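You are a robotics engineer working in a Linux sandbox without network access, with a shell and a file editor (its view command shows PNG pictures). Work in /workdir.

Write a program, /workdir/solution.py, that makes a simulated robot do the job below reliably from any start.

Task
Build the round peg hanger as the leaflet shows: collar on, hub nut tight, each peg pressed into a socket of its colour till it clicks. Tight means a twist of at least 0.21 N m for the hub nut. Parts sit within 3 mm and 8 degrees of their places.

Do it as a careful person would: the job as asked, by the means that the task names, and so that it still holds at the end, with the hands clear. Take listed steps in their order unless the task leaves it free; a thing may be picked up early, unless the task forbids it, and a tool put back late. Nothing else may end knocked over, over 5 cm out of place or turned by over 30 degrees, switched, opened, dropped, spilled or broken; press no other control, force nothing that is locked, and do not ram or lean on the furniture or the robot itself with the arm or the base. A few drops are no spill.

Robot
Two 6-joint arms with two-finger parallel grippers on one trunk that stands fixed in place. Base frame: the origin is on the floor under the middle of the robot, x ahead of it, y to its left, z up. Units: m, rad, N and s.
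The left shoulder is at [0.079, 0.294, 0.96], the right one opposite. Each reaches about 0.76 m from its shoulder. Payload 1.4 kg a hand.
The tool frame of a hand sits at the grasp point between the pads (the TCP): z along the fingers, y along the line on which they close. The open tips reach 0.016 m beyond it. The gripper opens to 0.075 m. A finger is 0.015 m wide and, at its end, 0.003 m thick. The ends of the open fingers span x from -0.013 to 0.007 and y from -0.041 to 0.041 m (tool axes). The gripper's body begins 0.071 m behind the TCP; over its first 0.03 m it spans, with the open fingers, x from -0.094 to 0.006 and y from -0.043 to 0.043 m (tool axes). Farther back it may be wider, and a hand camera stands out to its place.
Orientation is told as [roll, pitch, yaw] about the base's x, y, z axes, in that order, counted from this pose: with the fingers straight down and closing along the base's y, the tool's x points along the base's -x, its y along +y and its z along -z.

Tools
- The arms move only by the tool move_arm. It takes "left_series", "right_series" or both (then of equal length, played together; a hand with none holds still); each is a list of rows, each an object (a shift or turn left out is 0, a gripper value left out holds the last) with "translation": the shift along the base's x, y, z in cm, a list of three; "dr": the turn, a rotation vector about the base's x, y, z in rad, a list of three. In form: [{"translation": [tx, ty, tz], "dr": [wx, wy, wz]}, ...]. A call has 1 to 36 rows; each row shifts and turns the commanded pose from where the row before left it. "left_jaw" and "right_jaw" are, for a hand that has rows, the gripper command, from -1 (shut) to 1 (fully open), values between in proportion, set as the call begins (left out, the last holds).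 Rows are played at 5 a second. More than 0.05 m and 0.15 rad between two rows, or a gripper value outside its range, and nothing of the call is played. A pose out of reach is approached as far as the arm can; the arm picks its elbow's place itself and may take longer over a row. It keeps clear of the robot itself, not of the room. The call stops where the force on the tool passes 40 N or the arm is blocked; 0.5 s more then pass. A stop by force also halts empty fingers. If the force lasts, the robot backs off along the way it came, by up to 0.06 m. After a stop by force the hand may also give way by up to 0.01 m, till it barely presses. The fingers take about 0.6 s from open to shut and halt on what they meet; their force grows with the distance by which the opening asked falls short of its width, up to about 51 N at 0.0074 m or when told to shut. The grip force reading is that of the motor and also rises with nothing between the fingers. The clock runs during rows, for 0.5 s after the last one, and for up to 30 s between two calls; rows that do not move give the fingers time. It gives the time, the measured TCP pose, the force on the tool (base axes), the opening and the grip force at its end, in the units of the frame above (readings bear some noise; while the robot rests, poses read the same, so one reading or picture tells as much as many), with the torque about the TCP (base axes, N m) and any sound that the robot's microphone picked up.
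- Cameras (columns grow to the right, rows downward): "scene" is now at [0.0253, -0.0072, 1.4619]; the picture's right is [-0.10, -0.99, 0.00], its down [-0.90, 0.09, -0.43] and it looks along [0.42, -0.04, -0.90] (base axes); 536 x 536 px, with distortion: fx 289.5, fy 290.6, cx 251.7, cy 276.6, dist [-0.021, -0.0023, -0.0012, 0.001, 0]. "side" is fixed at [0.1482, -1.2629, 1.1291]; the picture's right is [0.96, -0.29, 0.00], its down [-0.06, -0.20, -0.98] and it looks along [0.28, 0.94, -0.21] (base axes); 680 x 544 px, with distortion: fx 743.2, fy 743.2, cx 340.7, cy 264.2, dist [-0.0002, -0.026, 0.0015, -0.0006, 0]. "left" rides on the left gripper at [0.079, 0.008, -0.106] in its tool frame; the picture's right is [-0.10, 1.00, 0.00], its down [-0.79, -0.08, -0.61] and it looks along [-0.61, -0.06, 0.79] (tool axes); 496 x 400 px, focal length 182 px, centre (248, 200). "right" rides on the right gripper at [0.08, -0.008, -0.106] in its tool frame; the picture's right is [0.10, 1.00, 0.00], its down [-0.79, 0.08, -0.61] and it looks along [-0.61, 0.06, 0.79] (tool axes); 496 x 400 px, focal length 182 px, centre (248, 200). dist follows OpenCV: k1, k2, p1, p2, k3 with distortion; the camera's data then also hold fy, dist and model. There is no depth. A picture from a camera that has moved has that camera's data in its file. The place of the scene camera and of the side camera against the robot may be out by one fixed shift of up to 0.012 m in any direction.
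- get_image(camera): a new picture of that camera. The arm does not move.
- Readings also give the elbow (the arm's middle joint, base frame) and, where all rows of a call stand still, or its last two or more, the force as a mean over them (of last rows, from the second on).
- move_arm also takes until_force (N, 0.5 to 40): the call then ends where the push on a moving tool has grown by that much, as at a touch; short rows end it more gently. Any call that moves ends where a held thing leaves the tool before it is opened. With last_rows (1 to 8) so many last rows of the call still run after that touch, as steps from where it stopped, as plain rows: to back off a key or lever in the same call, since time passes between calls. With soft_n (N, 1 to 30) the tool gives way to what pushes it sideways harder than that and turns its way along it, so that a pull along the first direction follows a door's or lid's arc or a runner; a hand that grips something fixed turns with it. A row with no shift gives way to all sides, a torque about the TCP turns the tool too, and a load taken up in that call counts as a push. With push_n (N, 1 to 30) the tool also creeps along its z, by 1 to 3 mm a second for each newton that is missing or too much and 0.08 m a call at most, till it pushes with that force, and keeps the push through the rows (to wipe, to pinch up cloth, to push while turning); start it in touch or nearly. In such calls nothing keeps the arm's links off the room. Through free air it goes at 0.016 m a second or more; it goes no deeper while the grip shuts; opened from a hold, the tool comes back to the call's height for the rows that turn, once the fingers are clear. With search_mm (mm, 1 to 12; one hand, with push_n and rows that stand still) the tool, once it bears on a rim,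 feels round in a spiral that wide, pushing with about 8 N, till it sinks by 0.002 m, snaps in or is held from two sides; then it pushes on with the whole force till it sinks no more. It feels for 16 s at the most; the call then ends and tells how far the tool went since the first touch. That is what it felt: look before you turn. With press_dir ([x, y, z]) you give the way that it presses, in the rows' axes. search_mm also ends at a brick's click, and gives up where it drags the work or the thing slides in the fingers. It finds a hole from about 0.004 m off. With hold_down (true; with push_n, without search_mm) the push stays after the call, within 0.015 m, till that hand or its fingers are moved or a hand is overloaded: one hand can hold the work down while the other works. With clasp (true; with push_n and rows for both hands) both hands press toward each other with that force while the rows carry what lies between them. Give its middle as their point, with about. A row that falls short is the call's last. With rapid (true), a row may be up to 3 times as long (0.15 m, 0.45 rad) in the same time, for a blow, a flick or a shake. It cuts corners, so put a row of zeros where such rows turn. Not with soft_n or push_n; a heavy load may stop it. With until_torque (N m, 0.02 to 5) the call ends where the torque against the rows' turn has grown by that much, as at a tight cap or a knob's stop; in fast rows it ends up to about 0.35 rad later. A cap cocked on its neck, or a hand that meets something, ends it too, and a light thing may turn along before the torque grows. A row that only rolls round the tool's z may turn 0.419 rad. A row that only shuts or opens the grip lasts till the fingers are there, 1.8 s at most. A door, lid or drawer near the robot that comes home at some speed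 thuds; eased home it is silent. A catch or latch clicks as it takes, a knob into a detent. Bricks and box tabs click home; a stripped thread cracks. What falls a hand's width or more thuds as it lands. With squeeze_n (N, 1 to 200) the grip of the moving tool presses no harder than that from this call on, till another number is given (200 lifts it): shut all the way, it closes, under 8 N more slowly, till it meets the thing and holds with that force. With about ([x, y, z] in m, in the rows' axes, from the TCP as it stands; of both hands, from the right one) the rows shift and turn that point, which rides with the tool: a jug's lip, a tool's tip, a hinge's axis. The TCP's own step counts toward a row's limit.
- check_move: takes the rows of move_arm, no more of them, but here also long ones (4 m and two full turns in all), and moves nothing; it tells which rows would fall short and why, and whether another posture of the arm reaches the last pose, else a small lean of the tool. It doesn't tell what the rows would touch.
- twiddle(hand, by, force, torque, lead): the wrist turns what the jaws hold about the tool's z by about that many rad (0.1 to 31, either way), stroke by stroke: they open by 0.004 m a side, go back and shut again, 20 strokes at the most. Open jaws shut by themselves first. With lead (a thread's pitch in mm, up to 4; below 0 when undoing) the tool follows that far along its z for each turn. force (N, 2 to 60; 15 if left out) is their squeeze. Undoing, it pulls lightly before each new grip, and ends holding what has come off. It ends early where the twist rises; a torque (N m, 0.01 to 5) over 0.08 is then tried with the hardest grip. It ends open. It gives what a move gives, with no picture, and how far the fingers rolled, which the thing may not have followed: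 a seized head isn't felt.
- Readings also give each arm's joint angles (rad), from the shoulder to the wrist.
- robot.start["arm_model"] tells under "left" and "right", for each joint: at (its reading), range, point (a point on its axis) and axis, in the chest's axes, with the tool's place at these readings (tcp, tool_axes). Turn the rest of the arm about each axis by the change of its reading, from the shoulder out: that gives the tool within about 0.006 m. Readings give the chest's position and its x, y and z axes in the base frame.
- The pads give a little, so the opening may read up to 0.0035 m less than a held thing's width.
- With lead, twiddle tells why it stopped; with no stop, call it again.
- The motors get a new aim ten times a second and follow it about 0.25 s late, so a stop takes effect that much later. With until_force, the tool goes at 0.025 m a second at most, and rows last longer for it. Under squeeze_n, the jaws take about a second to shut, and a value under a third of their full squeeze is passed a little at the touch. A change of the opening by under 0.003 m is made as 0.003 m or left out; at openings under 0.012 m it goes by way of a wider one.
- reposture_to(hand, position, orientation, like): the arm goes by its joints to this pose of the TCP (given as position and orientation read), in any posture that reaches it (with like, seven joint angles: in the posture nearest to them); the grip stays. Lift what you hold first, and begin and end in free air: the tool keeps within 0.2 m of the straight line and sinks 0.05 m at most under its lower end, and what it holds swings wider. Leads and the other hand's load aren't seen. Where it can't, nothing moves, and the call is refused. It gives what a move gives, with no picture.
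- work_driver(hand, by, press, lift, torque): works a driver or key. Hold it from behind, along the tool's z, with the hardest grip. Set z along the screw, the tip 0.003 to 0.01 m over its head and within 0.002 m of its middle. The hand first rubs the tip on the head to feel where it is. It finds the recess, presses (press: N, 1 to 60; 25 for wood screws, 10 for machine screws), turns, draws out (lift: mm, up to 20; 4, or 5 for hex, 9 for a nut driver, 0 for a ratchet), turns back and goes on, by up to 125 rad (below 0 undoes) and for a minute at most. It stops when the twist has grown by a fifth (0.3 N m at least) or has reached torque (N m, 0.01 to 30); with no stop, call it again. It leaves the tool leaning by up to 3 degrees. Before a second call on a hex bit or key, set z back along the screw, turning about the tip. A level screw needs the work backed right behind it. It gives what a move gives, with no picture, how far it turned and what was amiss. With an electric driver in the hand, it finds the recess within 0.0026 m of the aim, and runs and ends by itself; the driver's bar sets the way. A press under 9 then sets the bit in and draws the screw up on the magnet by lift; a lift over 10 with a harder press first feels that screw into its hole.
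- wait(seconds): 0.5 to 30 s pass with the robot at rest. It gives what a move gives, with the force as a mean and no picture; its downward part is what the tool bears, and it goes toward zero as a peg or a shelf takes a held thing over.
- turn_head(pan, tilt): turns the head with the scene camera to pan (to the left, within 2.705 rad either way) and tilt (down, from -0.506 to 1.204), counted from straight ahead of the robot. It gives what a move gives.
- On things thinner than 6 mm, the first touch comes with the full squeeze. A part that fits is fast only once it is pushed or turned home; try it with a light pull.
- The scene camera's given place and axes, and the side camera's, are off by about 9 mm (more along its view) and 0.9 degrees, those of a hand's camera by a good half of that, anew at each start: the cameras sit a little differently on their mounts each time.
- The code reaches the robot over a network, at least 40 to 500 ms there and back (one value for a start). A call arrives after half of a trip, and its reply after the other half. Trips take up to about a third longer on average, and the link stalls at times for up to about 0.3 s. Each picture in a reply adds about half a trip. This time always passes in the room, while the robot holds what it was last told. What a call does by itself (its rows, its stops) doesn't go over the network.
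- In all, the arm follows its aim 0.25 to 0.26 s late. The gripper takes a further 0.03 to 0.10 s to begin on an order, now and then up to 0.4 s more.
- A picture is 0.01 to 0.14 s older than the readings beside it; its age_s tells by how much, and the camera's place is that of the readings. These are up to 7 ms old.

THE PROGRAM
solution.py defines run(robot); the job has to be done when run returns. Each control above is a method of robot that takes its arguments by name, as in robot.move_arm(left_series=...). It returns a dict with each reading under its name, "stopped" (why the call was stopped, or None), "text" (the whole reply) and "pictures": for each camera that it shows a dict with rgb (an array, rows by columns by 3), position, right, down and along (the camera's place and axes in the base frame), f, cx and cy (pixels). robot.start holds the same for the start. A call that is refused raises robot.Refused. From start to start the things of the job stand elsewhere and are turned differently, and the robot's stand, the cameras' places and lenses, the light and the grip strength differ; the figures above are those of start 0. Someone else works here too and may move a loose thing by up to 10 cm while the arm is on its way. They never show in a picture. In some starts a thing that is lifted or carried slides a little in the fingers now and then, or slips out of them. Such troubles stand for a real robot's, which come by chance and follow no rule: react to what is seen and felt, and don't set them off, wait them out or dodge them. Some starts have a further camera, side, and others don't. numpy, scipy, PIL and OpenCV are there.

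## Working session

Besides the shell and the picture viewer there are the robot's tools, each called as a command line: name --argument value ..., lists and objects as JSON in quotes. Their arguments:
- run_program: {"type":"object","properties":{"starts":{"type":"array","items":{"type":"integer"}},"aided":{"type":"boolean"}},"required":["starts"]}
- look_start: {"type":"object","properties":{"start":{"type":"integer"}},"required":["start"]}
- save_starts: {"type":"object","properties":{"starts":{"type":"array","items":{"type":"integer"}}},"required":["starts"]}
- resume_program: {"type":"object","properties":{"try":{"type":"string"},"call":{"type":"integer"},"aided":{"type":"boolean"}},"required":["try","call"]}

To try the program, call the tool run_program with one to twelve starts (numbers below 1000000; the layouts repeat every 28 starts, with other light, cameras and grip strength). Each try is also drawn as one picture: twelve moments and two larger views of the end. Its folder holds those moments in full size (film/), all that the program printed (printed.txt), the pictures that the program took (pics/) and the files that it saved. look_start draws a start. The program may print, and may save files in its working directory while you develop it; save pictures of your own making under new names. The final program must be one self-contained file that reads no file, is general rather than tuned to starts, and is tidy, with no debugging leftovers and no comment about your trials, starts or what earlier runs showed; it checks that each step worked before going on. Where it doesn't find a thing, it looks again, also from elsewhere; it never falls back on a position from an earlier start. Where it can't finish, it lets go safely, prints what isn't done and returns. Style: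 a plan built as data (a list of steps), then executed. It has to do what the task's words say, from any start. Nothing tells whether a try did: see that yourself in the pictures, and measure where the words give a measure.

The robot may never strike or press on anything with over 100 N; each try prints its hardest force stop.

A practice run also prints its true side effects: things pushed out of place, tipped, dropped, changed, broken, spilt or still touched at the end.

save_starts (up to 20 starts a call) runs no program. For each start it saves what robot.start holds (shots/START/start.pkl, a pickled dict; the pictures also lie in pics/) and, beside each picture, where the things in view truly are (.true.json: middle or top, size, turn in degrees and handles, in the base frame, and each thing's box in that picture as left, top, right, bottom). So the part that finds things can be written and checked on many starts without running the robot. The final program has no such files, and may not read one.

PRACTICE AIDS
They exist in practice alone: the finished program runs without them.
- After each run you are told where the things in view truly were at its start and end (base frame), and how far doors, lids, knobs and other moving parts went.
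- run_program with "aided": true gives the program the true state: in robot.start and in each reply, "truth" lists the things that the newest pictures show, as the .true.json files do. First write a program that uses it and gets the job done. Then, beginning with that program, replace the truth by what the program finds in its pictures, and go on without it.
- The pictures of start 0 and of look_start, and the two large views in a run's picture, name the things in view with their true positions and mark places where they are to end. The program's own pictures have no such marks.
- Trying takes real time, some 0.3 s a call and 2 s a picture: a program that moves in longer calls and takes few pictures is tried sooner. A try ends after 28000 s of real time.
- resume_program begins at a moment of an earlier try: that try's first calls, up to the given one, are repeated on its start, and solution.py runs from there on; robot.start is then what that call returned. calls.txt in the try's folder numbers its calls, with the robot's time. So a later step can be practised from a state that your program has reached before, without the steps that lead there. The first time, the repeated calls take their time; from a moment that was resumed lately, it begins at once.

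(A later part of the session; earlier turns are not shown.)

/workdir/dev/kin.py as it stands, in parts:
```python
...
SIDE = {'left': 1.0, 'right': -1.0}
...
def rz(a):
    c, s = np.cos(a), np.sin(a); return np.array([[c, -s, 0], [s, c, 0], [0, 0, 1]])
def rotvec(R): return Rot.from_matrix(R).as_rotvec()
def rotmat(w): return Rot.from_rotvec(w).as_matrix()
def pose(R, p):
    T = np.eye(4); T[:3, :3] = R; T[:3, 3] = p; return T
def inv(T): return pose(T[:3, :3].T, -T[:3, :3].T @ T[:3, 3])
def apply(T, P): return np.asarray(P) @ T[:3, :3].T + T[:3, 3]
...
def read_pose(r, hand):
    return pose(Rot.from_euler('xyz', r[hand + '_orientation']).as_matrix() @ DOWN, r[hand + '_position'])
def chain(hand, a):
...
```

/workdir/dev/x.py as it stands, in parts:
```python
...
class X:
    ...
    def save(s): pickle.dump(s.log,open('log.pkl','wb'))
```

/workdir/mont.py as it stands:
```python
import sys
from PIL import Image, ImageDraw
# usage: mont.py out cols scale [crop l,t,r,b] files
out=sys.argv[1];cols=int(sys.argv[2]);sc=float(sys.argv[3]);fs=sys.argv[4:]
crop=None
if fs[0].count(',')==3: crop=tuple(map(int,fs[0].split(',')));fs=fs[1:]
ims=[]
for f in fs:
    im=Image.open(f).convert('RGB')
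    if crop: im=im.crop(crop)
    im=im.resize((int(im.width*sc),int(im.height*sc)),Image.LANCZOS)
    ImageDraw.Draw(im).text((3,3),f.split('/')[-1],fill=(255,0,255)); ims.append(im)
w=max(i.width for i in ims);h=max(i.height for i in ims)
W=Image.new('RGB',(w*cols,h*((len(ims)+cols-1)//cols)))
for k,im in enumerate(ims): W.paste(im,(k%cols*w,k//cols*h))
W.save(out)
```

View /workdir/v/a.png

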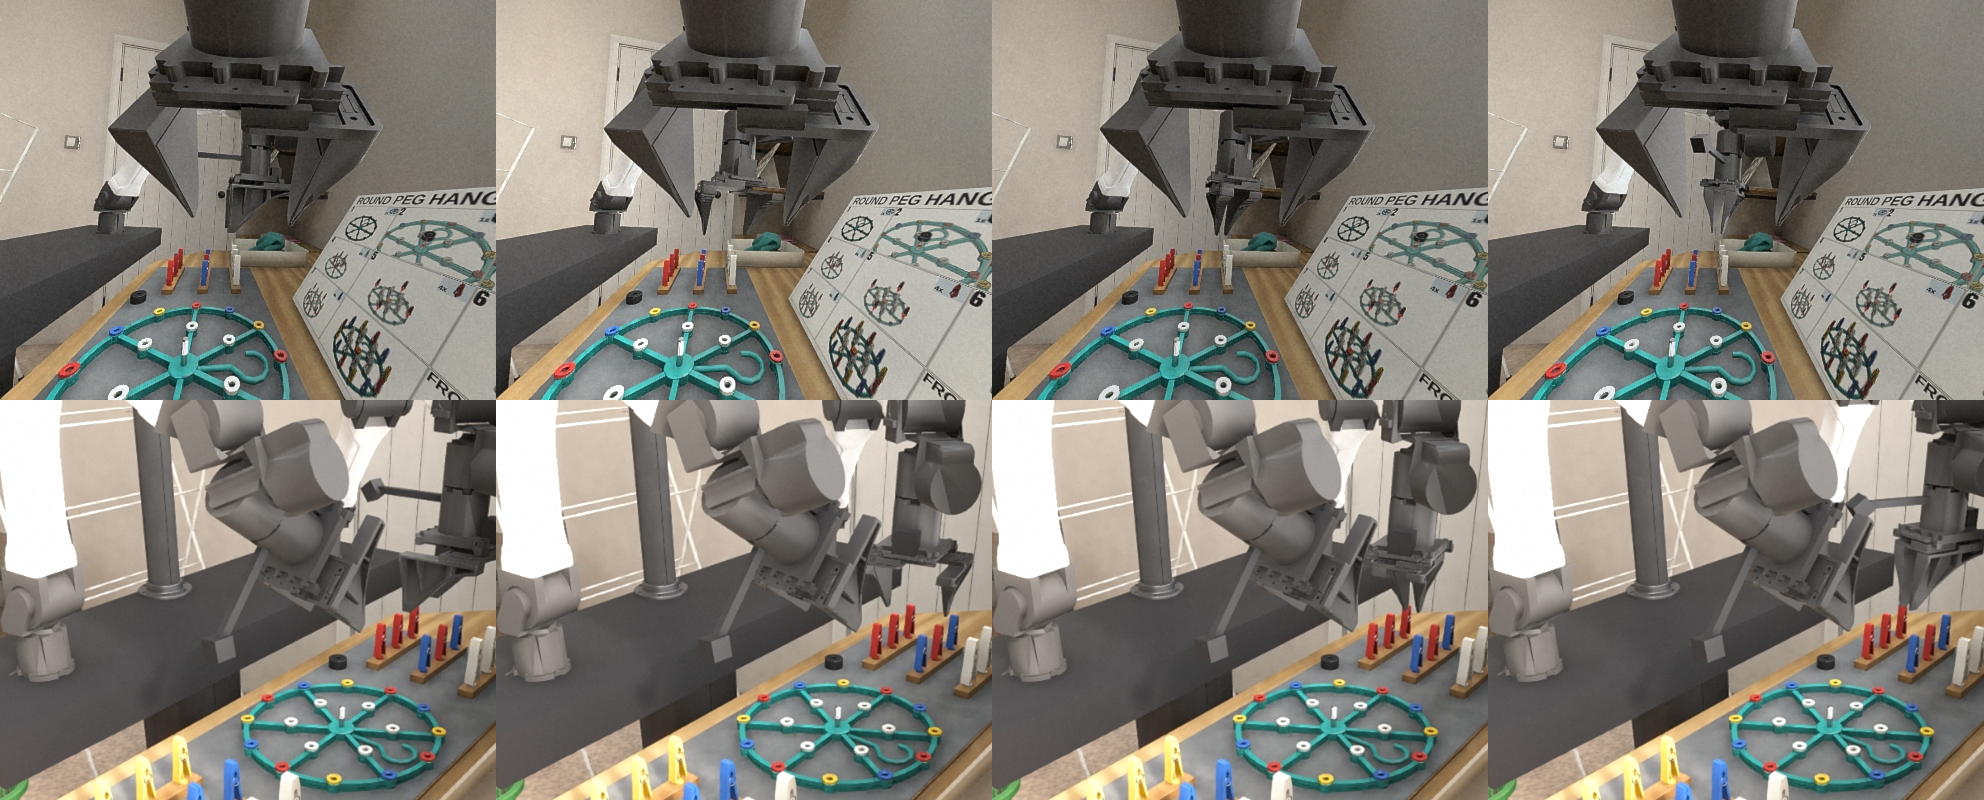

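```bash
cd /workdir; python3 mont.py v/a.png 4 1 0,0,496,290 runs/006*/pics/0{22,24,27,29,32,34,37,39,41,44,54,57}_left.png; python3 mont.py v/b.png 3 1.6 60,130,420,330 runs/006*/pics/0{00,58,60}_scene.png
```

```text
(no output)
```

View /workdir/v/a.png

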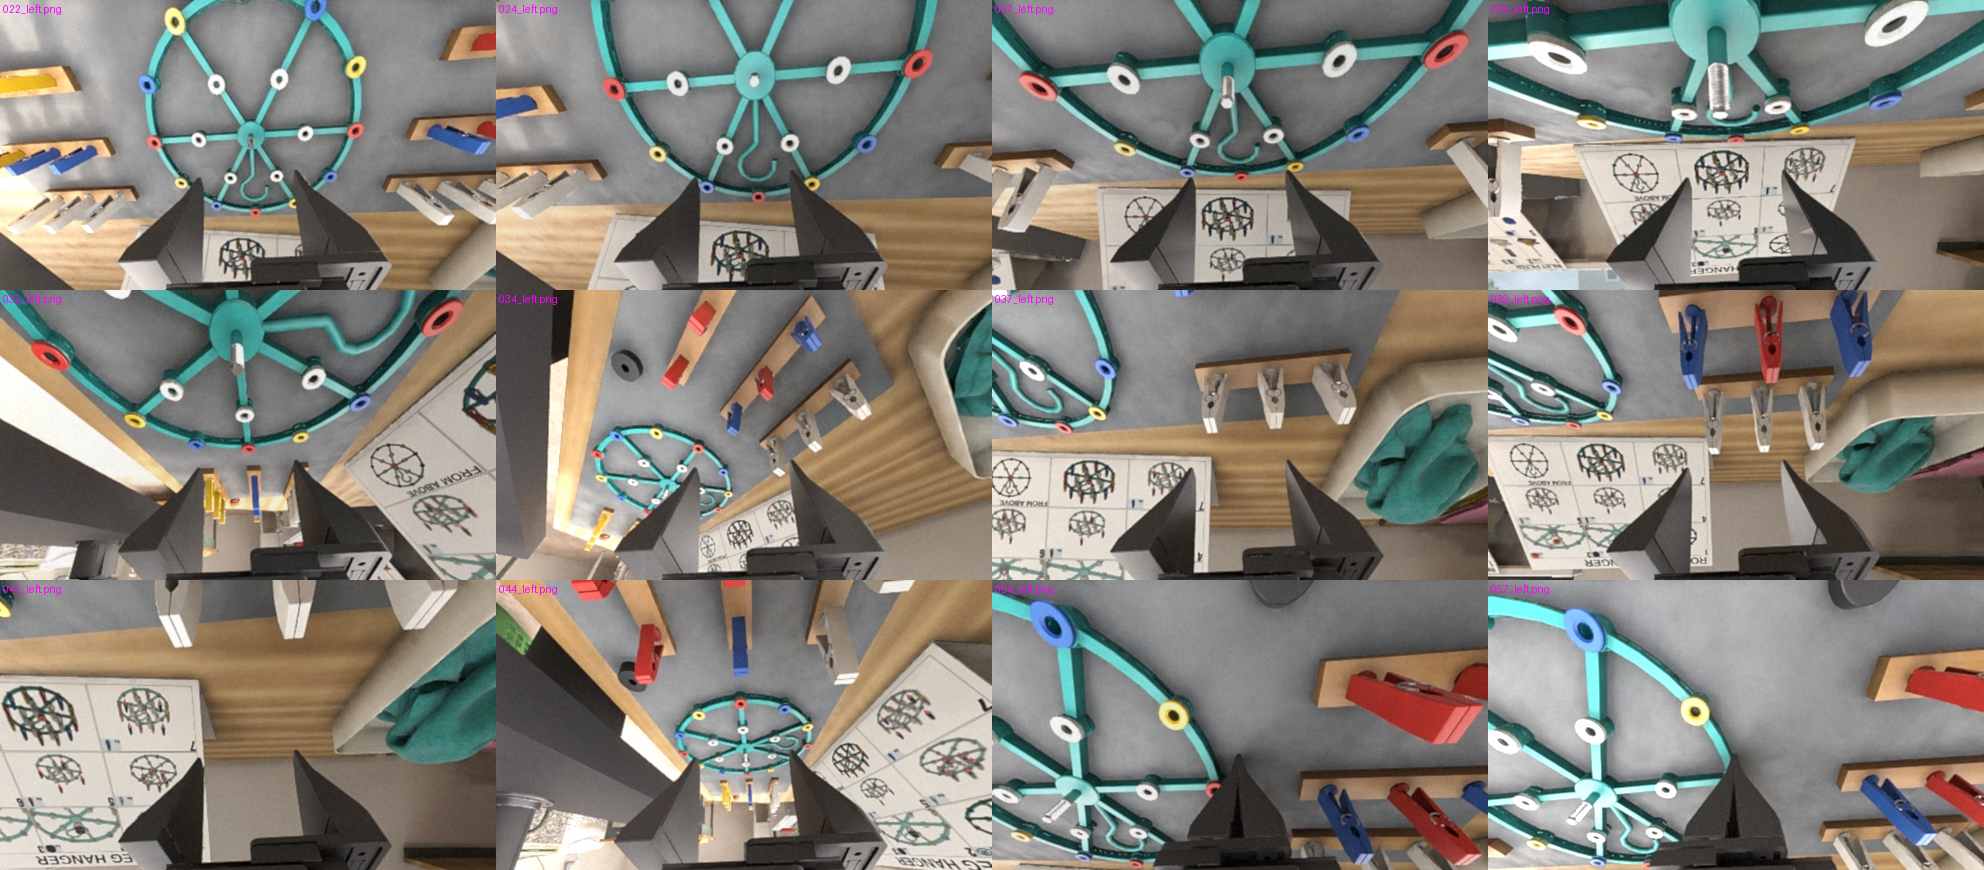

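View /workdir/v/b.png

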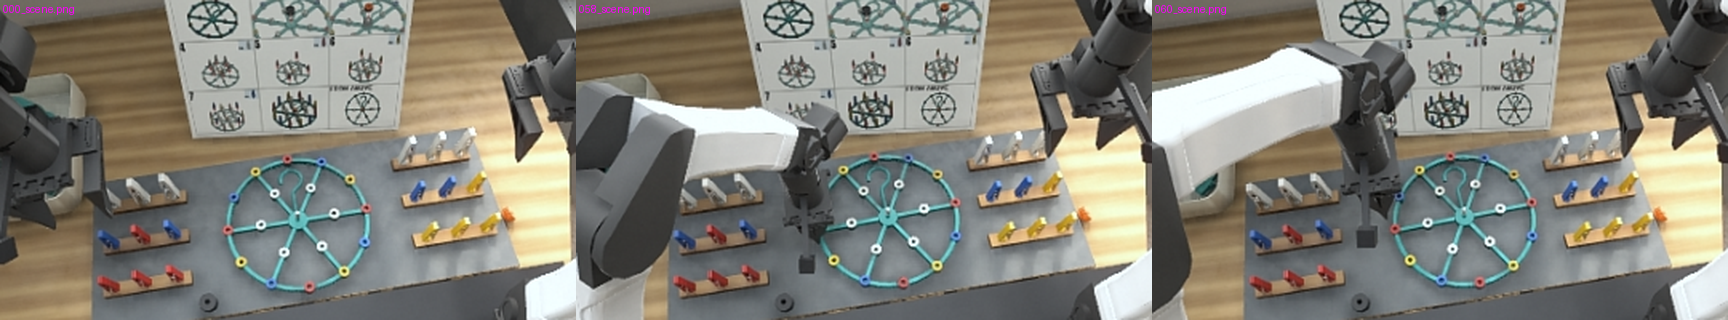

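```bash
cd /workdir
python3 -c "
from PIL import Image
P='runs/006_start42/pics/'
W=Image.new('RGB',(1800,1050))
W.paste(Image.open(P+'039_left.png').crop((170,0,400,170)).resize((920,680),Image.BICUBIC).rotate(180),(0,0))
W.paste(Image.open(P+'029_left.png').crop((30,0,250,140)).resize((880,560),Image.BICUBIC).rotate(180),(920,0))
W.paste(Image.open(P+'057_left.png').crop((320,180,496,272)).resize((704,368),Image.BICUBIC).rotate(180),(0,680))
W.paste(Image.open('shots/4/pics/000_side.png').crop((110,250,380,400)).resize((880,490),Image.BICUBIC),(920,560))
W.save('v/a.png')"
```

```text
(no output)
```

View /workdir/v/a.png

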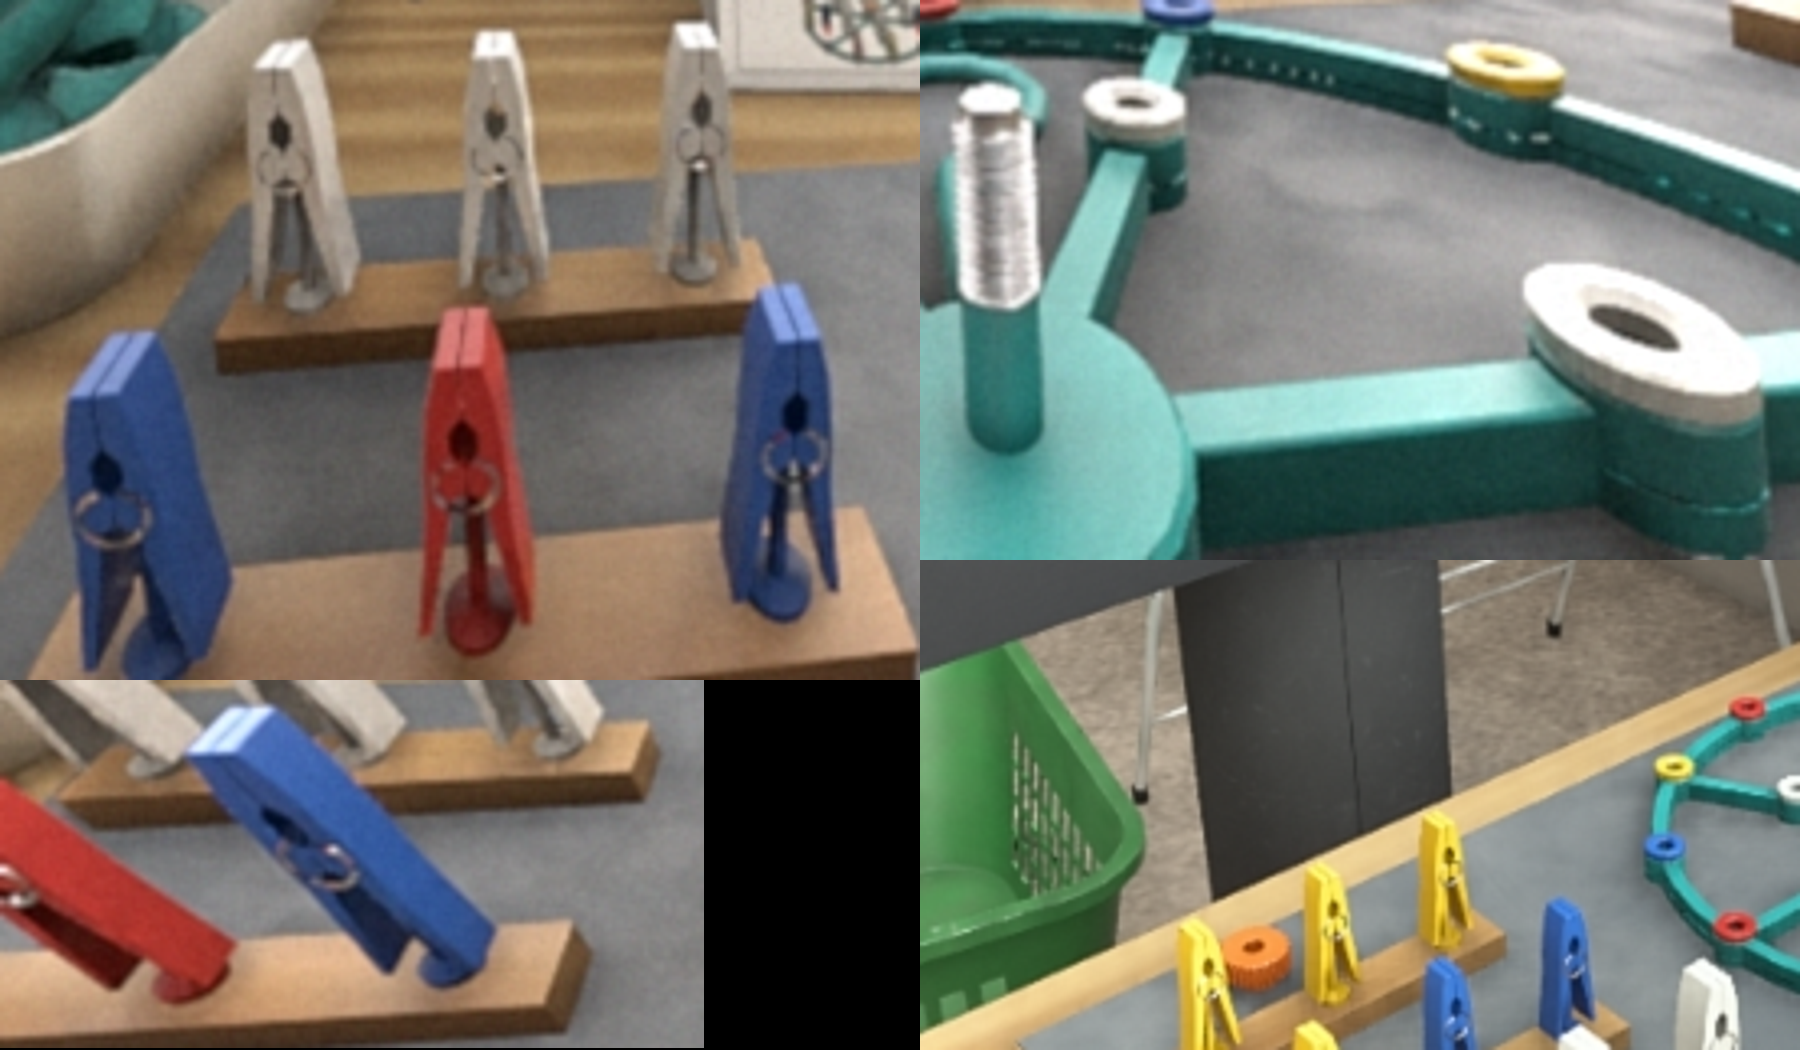

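```bash
cd /workdir; cat > dev/vis.py <<'E'
import cv2
MATERIALS = ['unknown', 'mat', 'wood', 'teal', 'red', 'yellow', 'blue', 'white', 'hole', 'steel', 'orange', 'black', 'hand']
MAT = {name: i for i, name in enumerate(MATERIALS)}
# Look of each material against the mat: red-green, yellow-blue and brightness.
LOOK = np.array([[0, 0, 0], [0, 0, 0], [.11, .18, .04], [-.27, -.05, 0], [.38, .20, -.03], [.06, .28, .08],
                 [-.11, -.27, -.03], [0, .01, .12], [0, 0, -.14], [0, 0, .06], [.28, .28, .04], [0, 0, -.22], [0, 0, -.16]])
NEAR = 0.012


class View:
    """An undistorted picture with its pinhole data and colour features."""

    def __init__(self, picture):
        rgb = np.ascontiguousarray(picture['rgb'])
        self.f = float(picture['f'])
        self.centre = np.array([picture['cx'], picture['cy']]) - 0.5
        if 'dist' in picture:
            K = np.array([[self.f, 0, self.centre[0]], [0, picture['fy'], self.centre[1]], [0, 0, 1]])
            new = K.copy(); new[1, 1] = self.f
            rgb = cv2.undistort(rgb, K, np.array(picture['dist'], float), None, new)
        self.rgb = cv2.GaussianBlur(rgb.astype(np.float32), (0, 0), 0.6)
        self.h, self.w = rgb.shape[:2]
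        axes = np.array([picture['right'], picture['down'], picture['along']]).T
        self.told = pose(Rot.from_matrix(axes).as_matrix(), picture['position'])
        self.balance(None)

    def balance(self, mask):
        grey = np.array([120.0, 120.0, 122.0])
        if mask is not None and mask.sum() > 300:
            px = self.rgb[mask]
            px = px[px.max(1) < 245]
            if len(px) > 200:
                total = px.sum(1, keepdims=True) + 1
                grey = np.median(px / total, axis=0) * np.median(total)
        c = (self.rgb + 4) / (grey + 4).astype(np.float32)
        total = c.sum(2)
        self.look = np.dstack([(c[..., 0] - c[..., 1]) / (total + 0.15), (c[..., 0] + c[..., 1] - 2 * c[..., 2]) / (2 * total + 0.3),
                               0.2 * np.log(total / 3)])

    def pixels(self, P):
        return P[..., :2] / P[..., 2:] * self.f + self.centre

    def rays(self, uv):
        uv = np.asarray(uv, float)
        return np.concatenate([(uv - self.centre) / self.f, np.ones(uv.shape[:-1] + (1,))], -1)


def outline(view, P):
    """Corners (camera frame) and pixels of a convex solid's silhouette."""
    ahead = P[:, 2] > NEAR
    if not ahead.all():
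        if not ahead.any():
            return None
        a, b = P[ahead][:, None], P[~ahead][None]
        P = np.vstack([P[ahead], (a + (b - a) * (NEAR - a[..., 2:]) / (b[..., 2:] - a[..., 2:])).reshape(-1, 3)])
    uv = view.pixels(P)
    lo, hi = uv.min(0), uv.max(0)
    if hi[0] < -40 or hi[1] < -40 or lo[0] > view.w + 40 or lo[1] > view.h + 40:
        return None
    hull = cv2.convexHull(uv.astype(np.float32), returnPoints=False)[:, 0]
    return P[hull], uv[hull]


def render(view, things):
    """Paints things (solids, pose in the camera frame) in order; gives material and solid images and outlines."""
    solid = np.zeros((2 * view.h, 2 * view.w), np.int32)
    outlines = [(0, -1, None, None)]
    for k, (solids, T) in enumerate(things):
        for material, points in solids:
            shape = outline(view, apply(T, points))
            if shape is not None and len(shape[0]) > 2:
                cv2.fillConvexPoly(solid, np.round((shape[1] * 2 + 0.5) * 8).astype(np.int32), len(outlines), shift=3)
                outlines.append((MAT[material], k, *shape))
    return solid, outlines


def material_image(solid, outlines):
    return np.array([o[0] for o in outlines], np.uint8)[solid[::2, ::2]]


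def edge_samples(view, things, wanted, spacing=3.0):
    """Visible points on the wanted things' outlines: place, image normal, inner and outer material."""
    solid, outlines = render(view, things)
    material = np.array([o[0] for o in outlines]); owner = np.array([o[1] for o in outlines])
    chosen = [i for i, o in enumerate(outlines) if o[1] in wanted]
    if not chosen:
        return np.zeros((0, 3)), np.zeros((0, 2)), np.zeros(0, int), np.zeros(0, int)
    A = np.vstack([outlines[i][2] for i in chosen]); B = np.vstack([np.roll(outlines[i][2], -1, 0) for i in chosen])
    index = np.concatenate([np.full(len(outlines[i][2]), i) for i in chosen])
    a, b = view.pixels(A), view.pixels(B)
    length = np.linalg.norm(b - a, axis=1) + 1e-9
    ends = np.cumsum(length)
    at = np.arange(spacing / 2, ends[-1], spacing)
    e = np.searchsorted(ends, at)
    t = (1 - (ends[e] - at) / length[e])[:, None]
    uv = a[e] + (b - a)[e] * t
    P = view.rays(uv) / ((1 - t) / A[e, 2:] + t / B[e, 2:])
    n = (b - a)[e][:, ::-1] * [1, -1] / length[e, None]
    keep = ((uv > 4) & (uv < [view.w - 5, view.h - 5])).all(1)
    P, uv, n, index = P[keep], uv[keep], n[keep], index[e][keep]

    def at_offset(d):
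        x = np.round((uv + d * n) * 2 + 0.5).astype(int)
        return solid[x[:, 1], x[:, 0]]
    inner, outer, beyond = at_offset(-0.8), at_offset(1.0), at_offset(2.2)
    keep = ((inner == index) & (outer < index) & (material[outer] != material[index]) & (material[beyond] == material[outer])
            & (material[at_offset(-1.8)] == material[index]) & (material[index] > 0))
    return P[keep], n[keep], material[index][keep], material[outer][keep]


def profiles(image, uv, n, t):
    xy = (uv[:, None] + n[:, None] * t[None, :, None]).astype(np.float32)
    return cv2.remap(image, xy[..., 0], xy[..., 1], cv2.INTER_LINEAR, borderMode=cv2.BORDER_REPLICATE)


def find_edges(view, uv, n, inner, outer, reach):
    """Offset of the picture's edge along each normal, and how clear that edge is (0 to 1)."""
    t = np.arange(-reach - 3, reach + 3.01, 0.5)
    look = profiles(view.look, uv, n, t)
    step = look[:, :-6] - look[:, 6:]
    expected = LOOK[inner] - LOOK[outer]
    size = np.linalg.norm(expected, axis=1, keepdims=True) + 1e-6
    score = np.einsum('ntc,nc->nt', step, expected / size) / np.maximum(size, 0.1)
    anything = (outer == 0) | np.isin(inner, [MAT['white'], MAT['steel'], MAT['hand']])
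    score[anything] = np.linalg.norm(step[anything], axis=2) / 0.12
    t3 = t[3:-3]
    near = np.tanh(1.5 * score) * np.exp(-0.5 * (t3 / (1.3 * reach)) ** 2) + 0.05 * np.minimum(score, 3)
    best = np.argmax(np.where(np.abs(t3) <= reach, near, -9), 1)
    rows = np.arange(len(uv))
    clear = np.clip((score[rows, best] - 0.15) / 0.45, 0, 1)
    fine = np.arange(-2.5, 2.51, 0.5)
    rgb = profiles(view.rgb, uv + n * t3[best, None], n, fine)
    across = rgb[:, 1] - rgb[:, -2]
    slope = np.einsum('ntc,nc->nt', rgb[:, :-2] - rgb[:, 2:], across)
    peak = 1 + np.argmax(slope[:, 1:-1], 1)
    l, c, r = (slope[rows, peak + k] for k in (-1, 0, 1))
    shift = np.clip(0.5 * (r - l) / np.maximum(2 * c - l - r, 1e-6), -1, 1)
    return t3[best] + fine[peak + 1] + 0.5 * shift, clear


def twist(x):
    return pose(rotmat(x[3:]), x[:3])


def untwist(T):
    return np.r_[T[:3, 3], rotvec(T[:3, :3])]


def edge_jacobian(view, P, n, T):
    """Change of the edges' offsets when the thing at T (camera frame) moves by a twist in its own frame."""
    g = np.column_stack([n, -(n * P[:, :2]).sum(1) / P[:, 2]]) * view.f / P[:, 2:]
    g = g @ T[:3, :3]
    return np.hstack([g, np.cross(apply(inv(T), P), g)])


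def fit_pose(view, scene, T, sigma, reaches=(6, 4, 2.5, 2), prior=None, spacing=3.0):
    """Fits a thing's pose T (camera frame) to the picture. scene(T) gives the things to paint and which of them move."""
    prior = T if prior is None else prior
    stiff = np.diag(1 / np.asarray(sigma, float) ** 2) if np.ndim(sigma) == 1 else np.linalg.inv(sigma)
    support, info, count = 0.0, np.zeros((6, 6)), 0
    for reach in reaches:
        P, n, inner, outer = edge_samples(view, *scene(T), spacing)
        if len(P) < 8:
            return T, 0.0, np.zeros((6, 6)), 0
        offset, clear = find_edges(view, view.pixels(P), n, inner, outer, reach)
        J = edge_jacobian(view, P, n, T)
        off = untwist(inv(prior) @ T)
        x = np.zeros(6)
        for scale in np.geomspace(reach, max(0.2 * reach, 0.5), 8):
            w = clear / (1 + ((offset - J @ x) / scale) ** 2) ** 2
            info = J.T @ (J * w[:, None])
            x = np.linalg.solve(info + stiff, J.T @ (w * offset) - stiff @ off)
        T = T @ twist(x)
        support, count = float(np.mean((clear > 0.3) & (np.abs(offset - J @ x) < 0.9))), len(P)
    return T, support, info, count


def colour_maps(look):
    """How much each pixel looks teal, red, yellow or wooden, and blue."""
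    hue = np.arctan2(look[..., 1], look[..., 0]); strength = np.clip((np.hypot(look[..., 0], look[..., 1]) - 0.04) / 0.08, 0, 1)
    maps = []
    for name, width in (('teal', 0.5), ('red', 0.25), ('yellow', 0.2), ('wood', 0.25), ('blue', 0.4)):
        d = (hue - np.arctan2(LOOK[MAT[name], 1], LOOK[MAT[name], 0]) + np.pi) % (2 * np.pi) - np.pi
        maps.append(strength * np.exp(-0.5 * (d / width) ** 2) * (0.5 if name == 'wood' else 1))
    return np.dstack(maps).astype(np.float32)


def coarse_turn(view, things, span, rolls):
    """The turn of the camera that best lays the model's colours over the picture's."""
    materials = material_image(*render(view, things))
    view.balance(materials == MAT['mat'])
    known = (materials > 0) & (materials != MAT['hand'])
    model = colour_maps(LOOK[materials])
    model = (model - model[known].mean(0) if known.any() else model) * known[..., None]
    seen = colour_maps(view.look) * (materials != MAT['hand'])[..., None]
    half = lambda image: cv2.GaussianBlur(cv2.resize(image.astype(np.float32), None, fx=0.5, fy=0.5, interpolation=cv2.INTER_AREA), (0, 0), 0.8)
    model, seen = half(model), half(seen)
    v, u = np.nonzero(np.abs(model).max(2) > 0.25)
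    if len(u) < 20:
        return np.eye(3)
    pick = np.linspace(0, len(u) - 1, min(len(u), 900)).astype(int)
    u, v = u[pick], v[pick]
    rays, weight = view.rays(np.column_stack([u, v]) * 2 + 0.5), model[v, u]
    best = np.zeros(3)
    step = 3.0 / view.f
    for turns, spins in ((np.arange(-span, span + step / 2, step), rolls), (np.arange(-2, 3) * step / 2, np.arange(-2, 3) * 0.012)):
        grid = best + np.stack(np.meshgrid(turns, turns, spins), -1).reshape(-1, 3)
        scores = []
        for chunk in np.array_split(grid, 1 + len(grid) // 400):
            x = np.round(view.pixels(rays @ rotmat(chunk).transpose(0, 2, 1)) / 2 - 0.25).astype(int)
            inside = (x >= 0).all(2) & (x[..., 0] < seen.shape[1]) & (x[..., 1] < seen.shape[0])
            x[~inside] = 0
            scores.append((np.einsum('gpc,pc->gp', seen[x[..., 1], x[..., 0]], weight) * inside).sum(1))
        best = grid[np.argmax(np.concatenate(scores))]
    return rotmat(best)
E
cat > dev/model0.py <<'E'
PAR = dict(R=0.12, r=0.066, rimw=0.006, rimz=0.758, spw=0.006, spz=0.758, hubr=0.016, hubz=0.760, bossr=0.0075, ringr=0.008, ring0=0.760, ring1=0.762, holer=0.0035,
  rackw=0.012, rack0=0.198, rack1=0.356, rackz=0.758, mx0=-0.15, mx1=0.15, my=0.385, studr=0.004, stud0=0.775, stud1=0.792,
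  s_t=0.0032, s_w=0.006, s_z1=0.807, s_z2=0.792, s_b=0.010, s_bi=0.0075, s_z3=0.763, s_fr=0.0055, s_fz=0.760, s_d=0.006, s_top=0.820, s_c=0.789,
  l_t=0.004, l_w=0.0075, l_z1=0.819, l_z2=0.800, l_b=0.0125, l_bi=0.0095, l_z3=0.763, l_fr=0.0055, l_fz=0.760, l_d=0.007, l_top=0.835, l_c=0.797,
  row=0.08, y0=0.222, dy=0.055)
def disc(x, y, r, z0, z1, n=16):
    a = np.arange(n) * 2 * np.pi / n
    return np.array([[x + r * np.cos(t), y + r * np.sin(t), z] for z in (z0, z1) for t in a])
def box(x0, x1, y0, y1, z0, z1):
    return np.array([[x, y, z] for x in (x0, x1) for y in (y0, y1) for z in (z0, z1)])
def model(p):
    S = [('wood', box(p['mx0'] - 0.03, p['mx1'] + 0.03, -p['my'] - 0.05, p['my'] + 0.03, 0.74, 0.74)), ('mat', box(p['mx0'], p['mx1'], -p['my'], p['my'], 0.748, 0.748))]
    for s in (1, -1):
        for i in (1, 0, -1):
            S.append(('wood', box(i * p['row'] - p['rackw'], i * p['row'] + p['rackw'], s * p['rack0'], s * p['rack1'], 0.748, p['rackz'])))
    a = np.arange(49) * 2 * np.pi / 48
    for i in range(48):
        S.append(('teal', np.array([[r * np.cos(t), r * np.sin(t), z] for t in a[i:i + 2] for r in (p['R'] - p['rimw'] / 2, p['R'] + p['rimw'] / 2) for z in (0.748, p['rimz'])])))
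    for i in range(6):
        S.append(('teal', box(0, p['R'], -p['spw'] / 2, p['spw'] / 2, 0.748, p['spz']) @ rz(np.radians(30 + 60 * i)).T))
    S.append(('teal', disc(0, 0, p['hubr'], 0.748, p['hubz'], 24)))
    socks = [(p['R'], 30 * i, ('red', 'yellow', 'blue')[i % 3]) for i in range(12)] + [(p['r'], 30 + 60 * i, 'white') for i in range(6)]
    socks = [(r * np.cos(np.radians(t)), r * np.sin(np.radians(t)), c) for r, t, c in socks]
    S += [('teal', disc(x, y, p['bossr'], 0.748, p['ring0'])) for x, y, c in socks]
    S += [(c, disc(x, y, p['ringr'], p['ring0'], p['ring1'])) for x, y, c in socks]
    S += [('hole', disc(x, y, p['holer'], p['ring1'], p['ring1'])) for x, y, c in socks]
    S += [('teal', disc(0, 0, p['studr'], p['hubz'], p['stud0'])), ('steel', disc(0, 0, p['studr'], p['stud0'], p['stud1']))]
    cols = {(1, -1): 'rrr', (1, 0): 'brb', (1, 1): 'www', (-1, -1): 'yyy', (-1, 0): 'bby', (-1, 1): 'www'}
    pegs = []
    for (s, i), cs in cols.items():
        for k, c in enumerate(cs):
            c = dict(r='red', b='blue', w='white', y='yellow')[c]; q = {n[2:]: v for n, v in p.items() if n[:2] == ('l_' if c == 'white' else 's_')}
            o = np.array([i * p['row'], s * (p['y0'] + k * p['dy']), 0])
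            ex = lambda pts: np.array([[x, y, z] for x in (-q['d'], q['d']) for y, z in pts]) + o
            L = [(c, disc(o[0], o[1], q['fr'], p['rackz'], q['fz'])), (c, disc(o[0], o[1], 0.002, q['fz'], q['c'], 6))]
            L += [(c, ex([(g * q['w'], q['z2']), (g * q['b'], q['z3']), (g * q['bi'], q['z3']), (0, q['c']), (0, q['z2'])])) for g in (1, -1)]
            L += [(c, ex([(g * y, z) for g in (1, -1) for y, z in ((q['t'], q['top']), (q['w'], q['z1']), (q['w'], q['z2']))]))]
            pegs.append((o, L))
    return S, pegs
def finger(s, w, F=np.array([[0.003,0,0.016],[-0.006,0,0.016],[0.003,0.003,0.016],[-0.006,0.003,0.016],[0.006,0,-0.058],[0.006,0.028,-0.058],[-0.05,0,-0.058],[-0.05,0.028,-0.058]])):
    return (F + [0, w / 2, 0]) * [1, s, 1]
def hand_solids(w):
    return [('hand', finger(1, w)), ('hand', finger(-1, w)), ('hand', box(-0.094, 0.006, -0.07, 0.07, -0.1, -0.06))]
E
cat > dev/t1.py <<'E'
import pickle,glob,time,sys
from PIL import Image
np.set_printoptions(precision=4,suppress=True,linewidth=200)
def draw(view,things,wanted,sc=2):
    im=cv2.resize(view.rgb,None,fx=sc,fy=sc,interpolation=cv2.INTER_CUBIC).clip(0,255).astype(np.uint8)
    P,n,a,b=edge_samples(view,things,wanted,2.0)
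    for u,v in (view.pixels(P)+0.5)*sc-0.5: im[int(round(v)),int(round(u))]=(255,0,255)
    return im
def scene_of(p,H=None,w=0.075):
    S,pegs=model(p)
    def scene(T):
        c=inv(T)[:3,3]
        th=[(S,T)]+[(L,T) for o,L in sorted(pegs,key=lambda q:-np.linalg.norm(q[0][:2]-c[:2]))]
        n=len(th)
        if H is not None: th.append((hand_solids(w),H))
        return th,range(n)
    return scene
def data():
    D=[]
    L=pickle.load(open('runs/006_start42/log.pkl','rb'))
    for e in L:
        if e[0]=='pic' and e[2] in('left','right') and e[1]!='grip': D.append((e[3],e[4],e[2],[0.345,-0.05,0]))
    return D
if __name__=='__main__':
    ims=[]
    for pic,r,h,c in data():
        t0=time.time();v=View(pic); H=inv(v.told)@read_pose(r,h); T=inv(v.told)@pose(np.eye(3),c)
        sc=scene_of(PAR,H,r[h+'_width'])
        T1=pose(coarse_turn(v,sc(T)[0],0.12,[-0.05,0,0.05]),[0,0,0])@T
        T2,sup,info,n=fit_pose(v,sc,T1,[1,1,1,1,1,1],(8,6,4,2.5,2))
        E=pose(np.eye(3),c)@inv(T2)@H; T0=read_pose(r,h)
        print(round(sup,2),n,(E[:3,3]-T0[:3,3])*1000,np.degrees(rotvec(E[:3,:3]@T0[:3,:3].T)),round(time.time()-t0,2))
        th,wn=sc(T2); ims.append(draw(v,th,range(len(th)))[:580])
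    Image.fromarray(np.vstack([np.hstack([ims[a],ims[b]]) for a,b in ((0,3),(5,7))])).save('v/a.png')
E
cat dev/kin.py dev/vis.py dev/model0.py dev/t1.py > /tmp/t.py; python3 /tmp/t.py
```

```text
0.33 1819 [-1.1611  0.4806  3.6806] [-2.3558  0.1778  1.8049] 0.24
0.34 1409 [-4.1273 -5.5656 -2.3746] [-2.6582 -3.369   0.1002] 0.21
0.38 1454 [ 1.5032  0.2753 -0.5134] [-2.446  -1.5353  0.7504] 0.2
0.43 901 [ 2.0313  0.1855 -0.6481] [-2.9253  1.1458 -1.0655] 0.19
0.45 1309 [ 0.9588 -2.2209 -2.1607] [-1.376   1.3743  0.1011] 0.19
0.38 1316 [-6.5464 -0.9307  4.8171] [-3.2285 -2.0527  1.4703] 0.2
0.25 927 [16.4892 -4.054   2.1741] [-3.7763  7.1827  0.3263] 0.18
0.35 1232 [-6.6477 -0.0388  8.5444] [-3.1124 -1.2008  0.454 ] 0.19
0.24 410 [16.5501  4.4387 -4.3545] [-3.8401 16.9418  5.1121] 0.17
0.42 1117 [-3.5495  2.2362  8.456 ] [-2.2122 -0.8354  1.5243] 0.2
0.44 1044 [-2.0525  3.96   10.9629] [-2.0046 -0.5413  0.9853] 0.21
0.36 1461 [-0.978  -1.3581  9.3389] [-2.7126 -0.5003  2.1764] 0.19
0.3 1415 [ 1.0716 -1.4843  8.4253] [-2.063  -0.4987  3.1752] 0.22
0.17 1431 [-0.2357 -0.604   2.0289] [-0.1433 -0.5934  2.8877] 0.2
```

View /workdir/v/a.png

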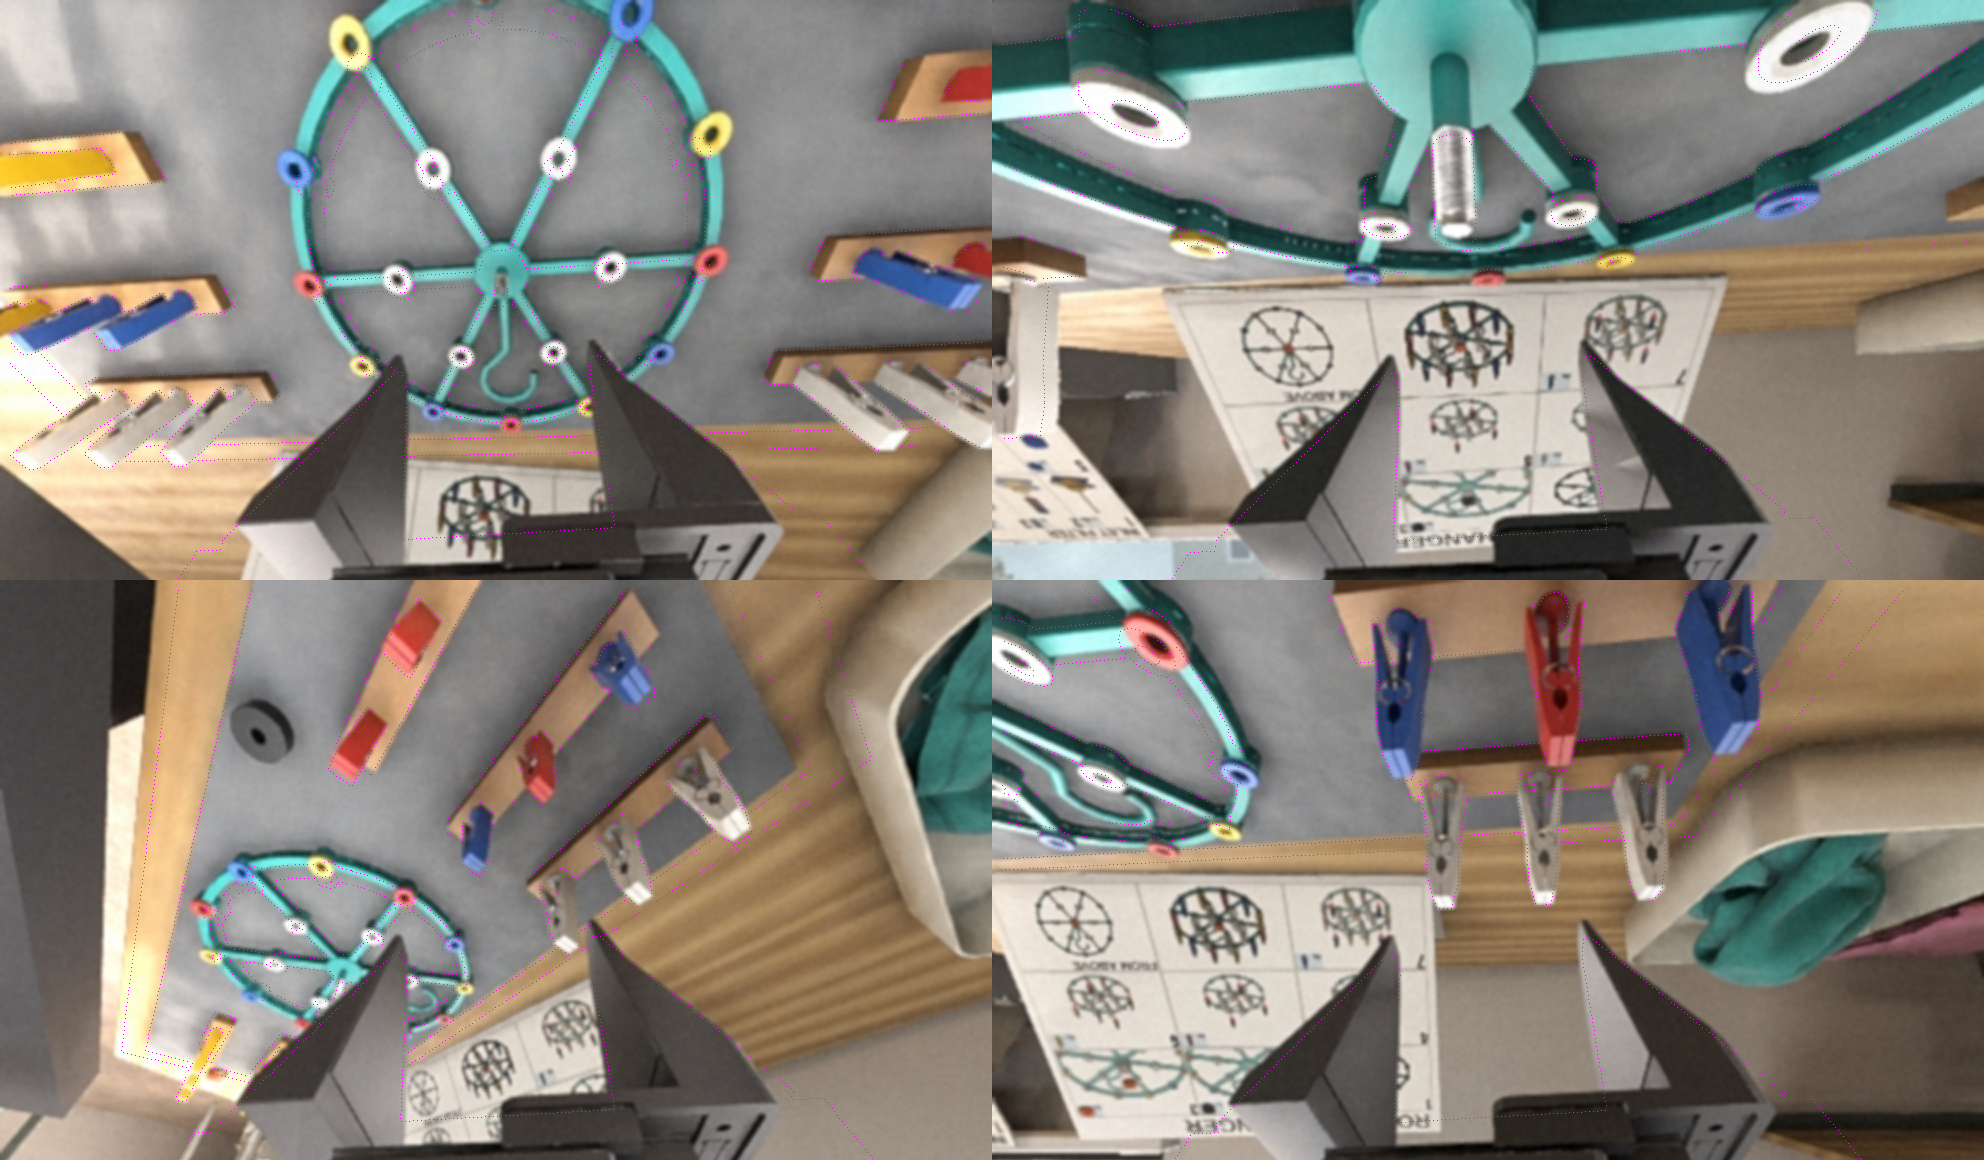

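```bash
cd /workdir; cat > dev/fitmodel.py <<'E'
import json
CEN={}
for i in range(28):
    th=json.load(open(f'shots/{i}/pics/000_side.true.json'))['things']
    a=np.array([t['centre'] for t in th if t['name']=='hanger peg']); CEN[i]=[a[:,0].min()+0.08,(a[:,1].min()+a[:,1].max())/2,0]
json.dump({k:list(map(float,v)) for k,v in CEN.items()},open('dev/centres.json','w'))
def flat(p):
    S,pegs=model(p); return np.vstack([x[1] for x in S]+[x[1] for o,L in pegs for x in L])
def samples_ab(view,things,wanted,spacing):
    import inspect
    return edge_samples2(view,things,wanted,spacing)
src=open('dev/vis.py').read(); s=src[src.index('def edge_samples'):src.index('def profiles')]
s=s.replace('def edge_samples','def edge_samples2').replace("P, uv, n, index = P[keep], uv[keep], n[keep], index[e][keep]","P, uv, n, index, e = P[keep], uv[keep], n[keep], index[e][keep], e[keep]").replace("material[index][keep], material[outer][keep]","material[index][keep], material[outer][keep], A[e][keep], B[e][keep]")
exec(s)
from scipy.spatial import cKDTree
D=[d for k,d in enumerate(data()) if k not in (8,13)]
L=pickle.load(open('runs/004_start3/log.pkl','rb'))
for i in range(0,28):
    d=pickle.load(open(f'shots/{i}/start.pkl','rb'))
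    for cam in (['side'] if i%2==0 else [])+(['left','right'] if i in(1,3,10,14,16,19) else []):
        D.append((d['pictures'][cam],d,cam,CEN[i]))
p=dict(PAR); p.update(R=0.128,r=0.068,mx0=-0.15,mx1=0.135,my=0.376)
try: p.update(json.load(open('dev/par.json')))
except Exception: pass
V=[]
for pic,r,h,c in D:
    v=View(pic); H=inv(v.told)@read_pose(r,h) if h in SIDE else None; T=inv(v.told)@pose(np.eye(3),c); w=r.get(h+'_width')
    sc=scene_of(p,H,w)
    T1=pose(coarse_turn(v,sc(T)[0],0.12 if h in SIDE else 0.04,[-0.05,0,0.05]),[0,0,0])@T
    T2=fit_pose(v,sc,T1,[.02,.02,.02,.1,.1,.1],(8,6,4))[0]; V.append([v,H,w,T2,h])
names=[k for k in p if k not in('row','y0','dy')]
for reach in eval(sys.argv[1]):
    X0=flat(p); dX=[]
    for k in names:
        q=dict(p); q[k]+=1e-5; dX.append((flat(q)-X0)/1e-5)
    dX=np.array(dX); tree=cKDTree(X0); N=len(names); Hs=np.eye(N)/0.003**2; bs=np.zeros(N); sups=[]
    for it in V:
        v,H,w,T,h=it; sc=scene_of(p,H,w)
        T,sup,_,_=fit_pose(v,sc,T,[1]*6,(reach,)); it[3]=T; sups.append(sup)
        P,n,a,b,A,B=edge_samples2(v,*sc(T),3.0)
        off,clear=find_edges(v,v.pixels(P),n,a,b,reach); J=edge_jacobian(v,P,n,T)
        Ti=inv(T); ia=tree.query(apply(Ti,A))[1]; ib=tree.query(apply(Ti,B))[1]
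        t=(np.linalg.norm(P-A,axis=1)/np.linalg.norm(B-A,axis=1))[None,:,None]
        Jp=np.einsum('knc,nc->nk',dX[:,ia]*(1-t)+dX[:,ib]*t,J[:,:3])
        wt=clear/(1+(off/(0.5*reach))**2)**2*(b>0)*(0.3 if h=='side' else 1)
        Hcc=J.T@(J*wt[:,None]); Hcp=J.T@(Jp*wt[:,None]); Hi=np.linalg.inv(Hcc+np.eye(6))
        Hs+=Jp.T@(Jp*wt[:,None])-Hcp.T@Hi@Hcp; bs+=Jp.T@(wt*off)-Hcp.T@Hi@(J.T@(wt*off))
    dx=np.linalg.solve(Hs,bs)
    for k,d in zip(names,dx): p[k]+=d*1.3
    print(reach,np.round(np.median(sups),2),np.abs(dx).max())
print(np.round(sups,2)); print({k:round(v*1000,1) for k,v in p.items()}); json.dump(p,open('dev/par.json','w'))
ims=[]
for k in (0,3,5,7):
    v,H,w,T,h=V[k]; th,wn=scene_of(p,H,w)(T); ims.append(draw(v,th,wn)[:480])
Image.fromarray(np.vstack([np.hstack(ims[:2]),np.hstack(ims[2:])])).save('v/a.png')
E
(cat dev/kin.py dev/vis.py dev/model0.py; sed '/^if __name__/,$d' dev/t1.py; cat dev/fitmodel.py) > /tmp/t.py; python3 /tmp/t.py "(8,8,6,6,4,4,3,3,2,2,2,2)" 2>&1 | sed 's/np.float64//g'
```

```text
8 0.39 0.007688954931525535
8 0.46 0.001632851720824522
6 0.49 0.0034862710320334826
6 0.49 0.004626978215265112
4 0.5 0.0007779831954554276
4 0.5 0.0006460142339293767
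3 0.51 0.001005531286635744
3 0.52 0.0011511609973408612
2 0.53 0.0015698506977987981
2 0.53 0.0010843109651670398
2 0.54 0.0008700021437858745
2 0.54 0.00041678487531279947
[0.46 0.66 0.57 0.63 0.52 0.51 0.47 0.55 0.47 0.52 0.57 0.5  0.56 0.52 0.6  0.51 0.48 0.52 0.54 0.55 0.51 0.55 0.54 0.54 0.55 0.32 0.6  0.53 0.55 0.63 0.59 0.56 0.59 0.57 0.39 0.56 0.53 0.57]
{'R': (128.6), 'r': (68.3), 'rimw': (9.2), 'rimz': (755.7), 'spw': (6.8), 'spz': (757.0), 'hubr': (18.0), 'hubz': (758.4), 'bossr': (9.6), 'ringr': (9.0), 'ring0': (763.1), 'ring1': (762.2), 'holer': (3.2), 'rackw': (10.6), 'rack0': (200.7), 'rack1': (353.2), 'rackz': (762.5), 'mx0': (-153.0), 'mx1': (146.3), 'my': (378.9), 'studr': (4.1), 'stud0': (773.2), 'stud1': (790.9), 's_t': (3.6), 's_w': (6.5), 's_z1': (804.4), 's_z2': (795.0), 's_b': (9.6), 's_bi': (8.2), 's_z3': (765.6), 's_fr': (6.3), 's_fz': (760.7), 's_d': (5.8), 's_top': (820.5), 's_c': (799.7), 'l_t': (4.3), 'l_w': (8.3), 'l_z1': (818.1), 'l_z2': (803.6), 'l_b': (12.7), 'l_bi': (10.6), 'l_z3': (756.2), 'l_fr': (12.6), 'l_fz': (760.5), 'l_d': (7.6), 'l_top': (836.5), 'l_c': (806.0), 'row': 80.0, 'y0': 222.0, 'dy': 55.0}
```

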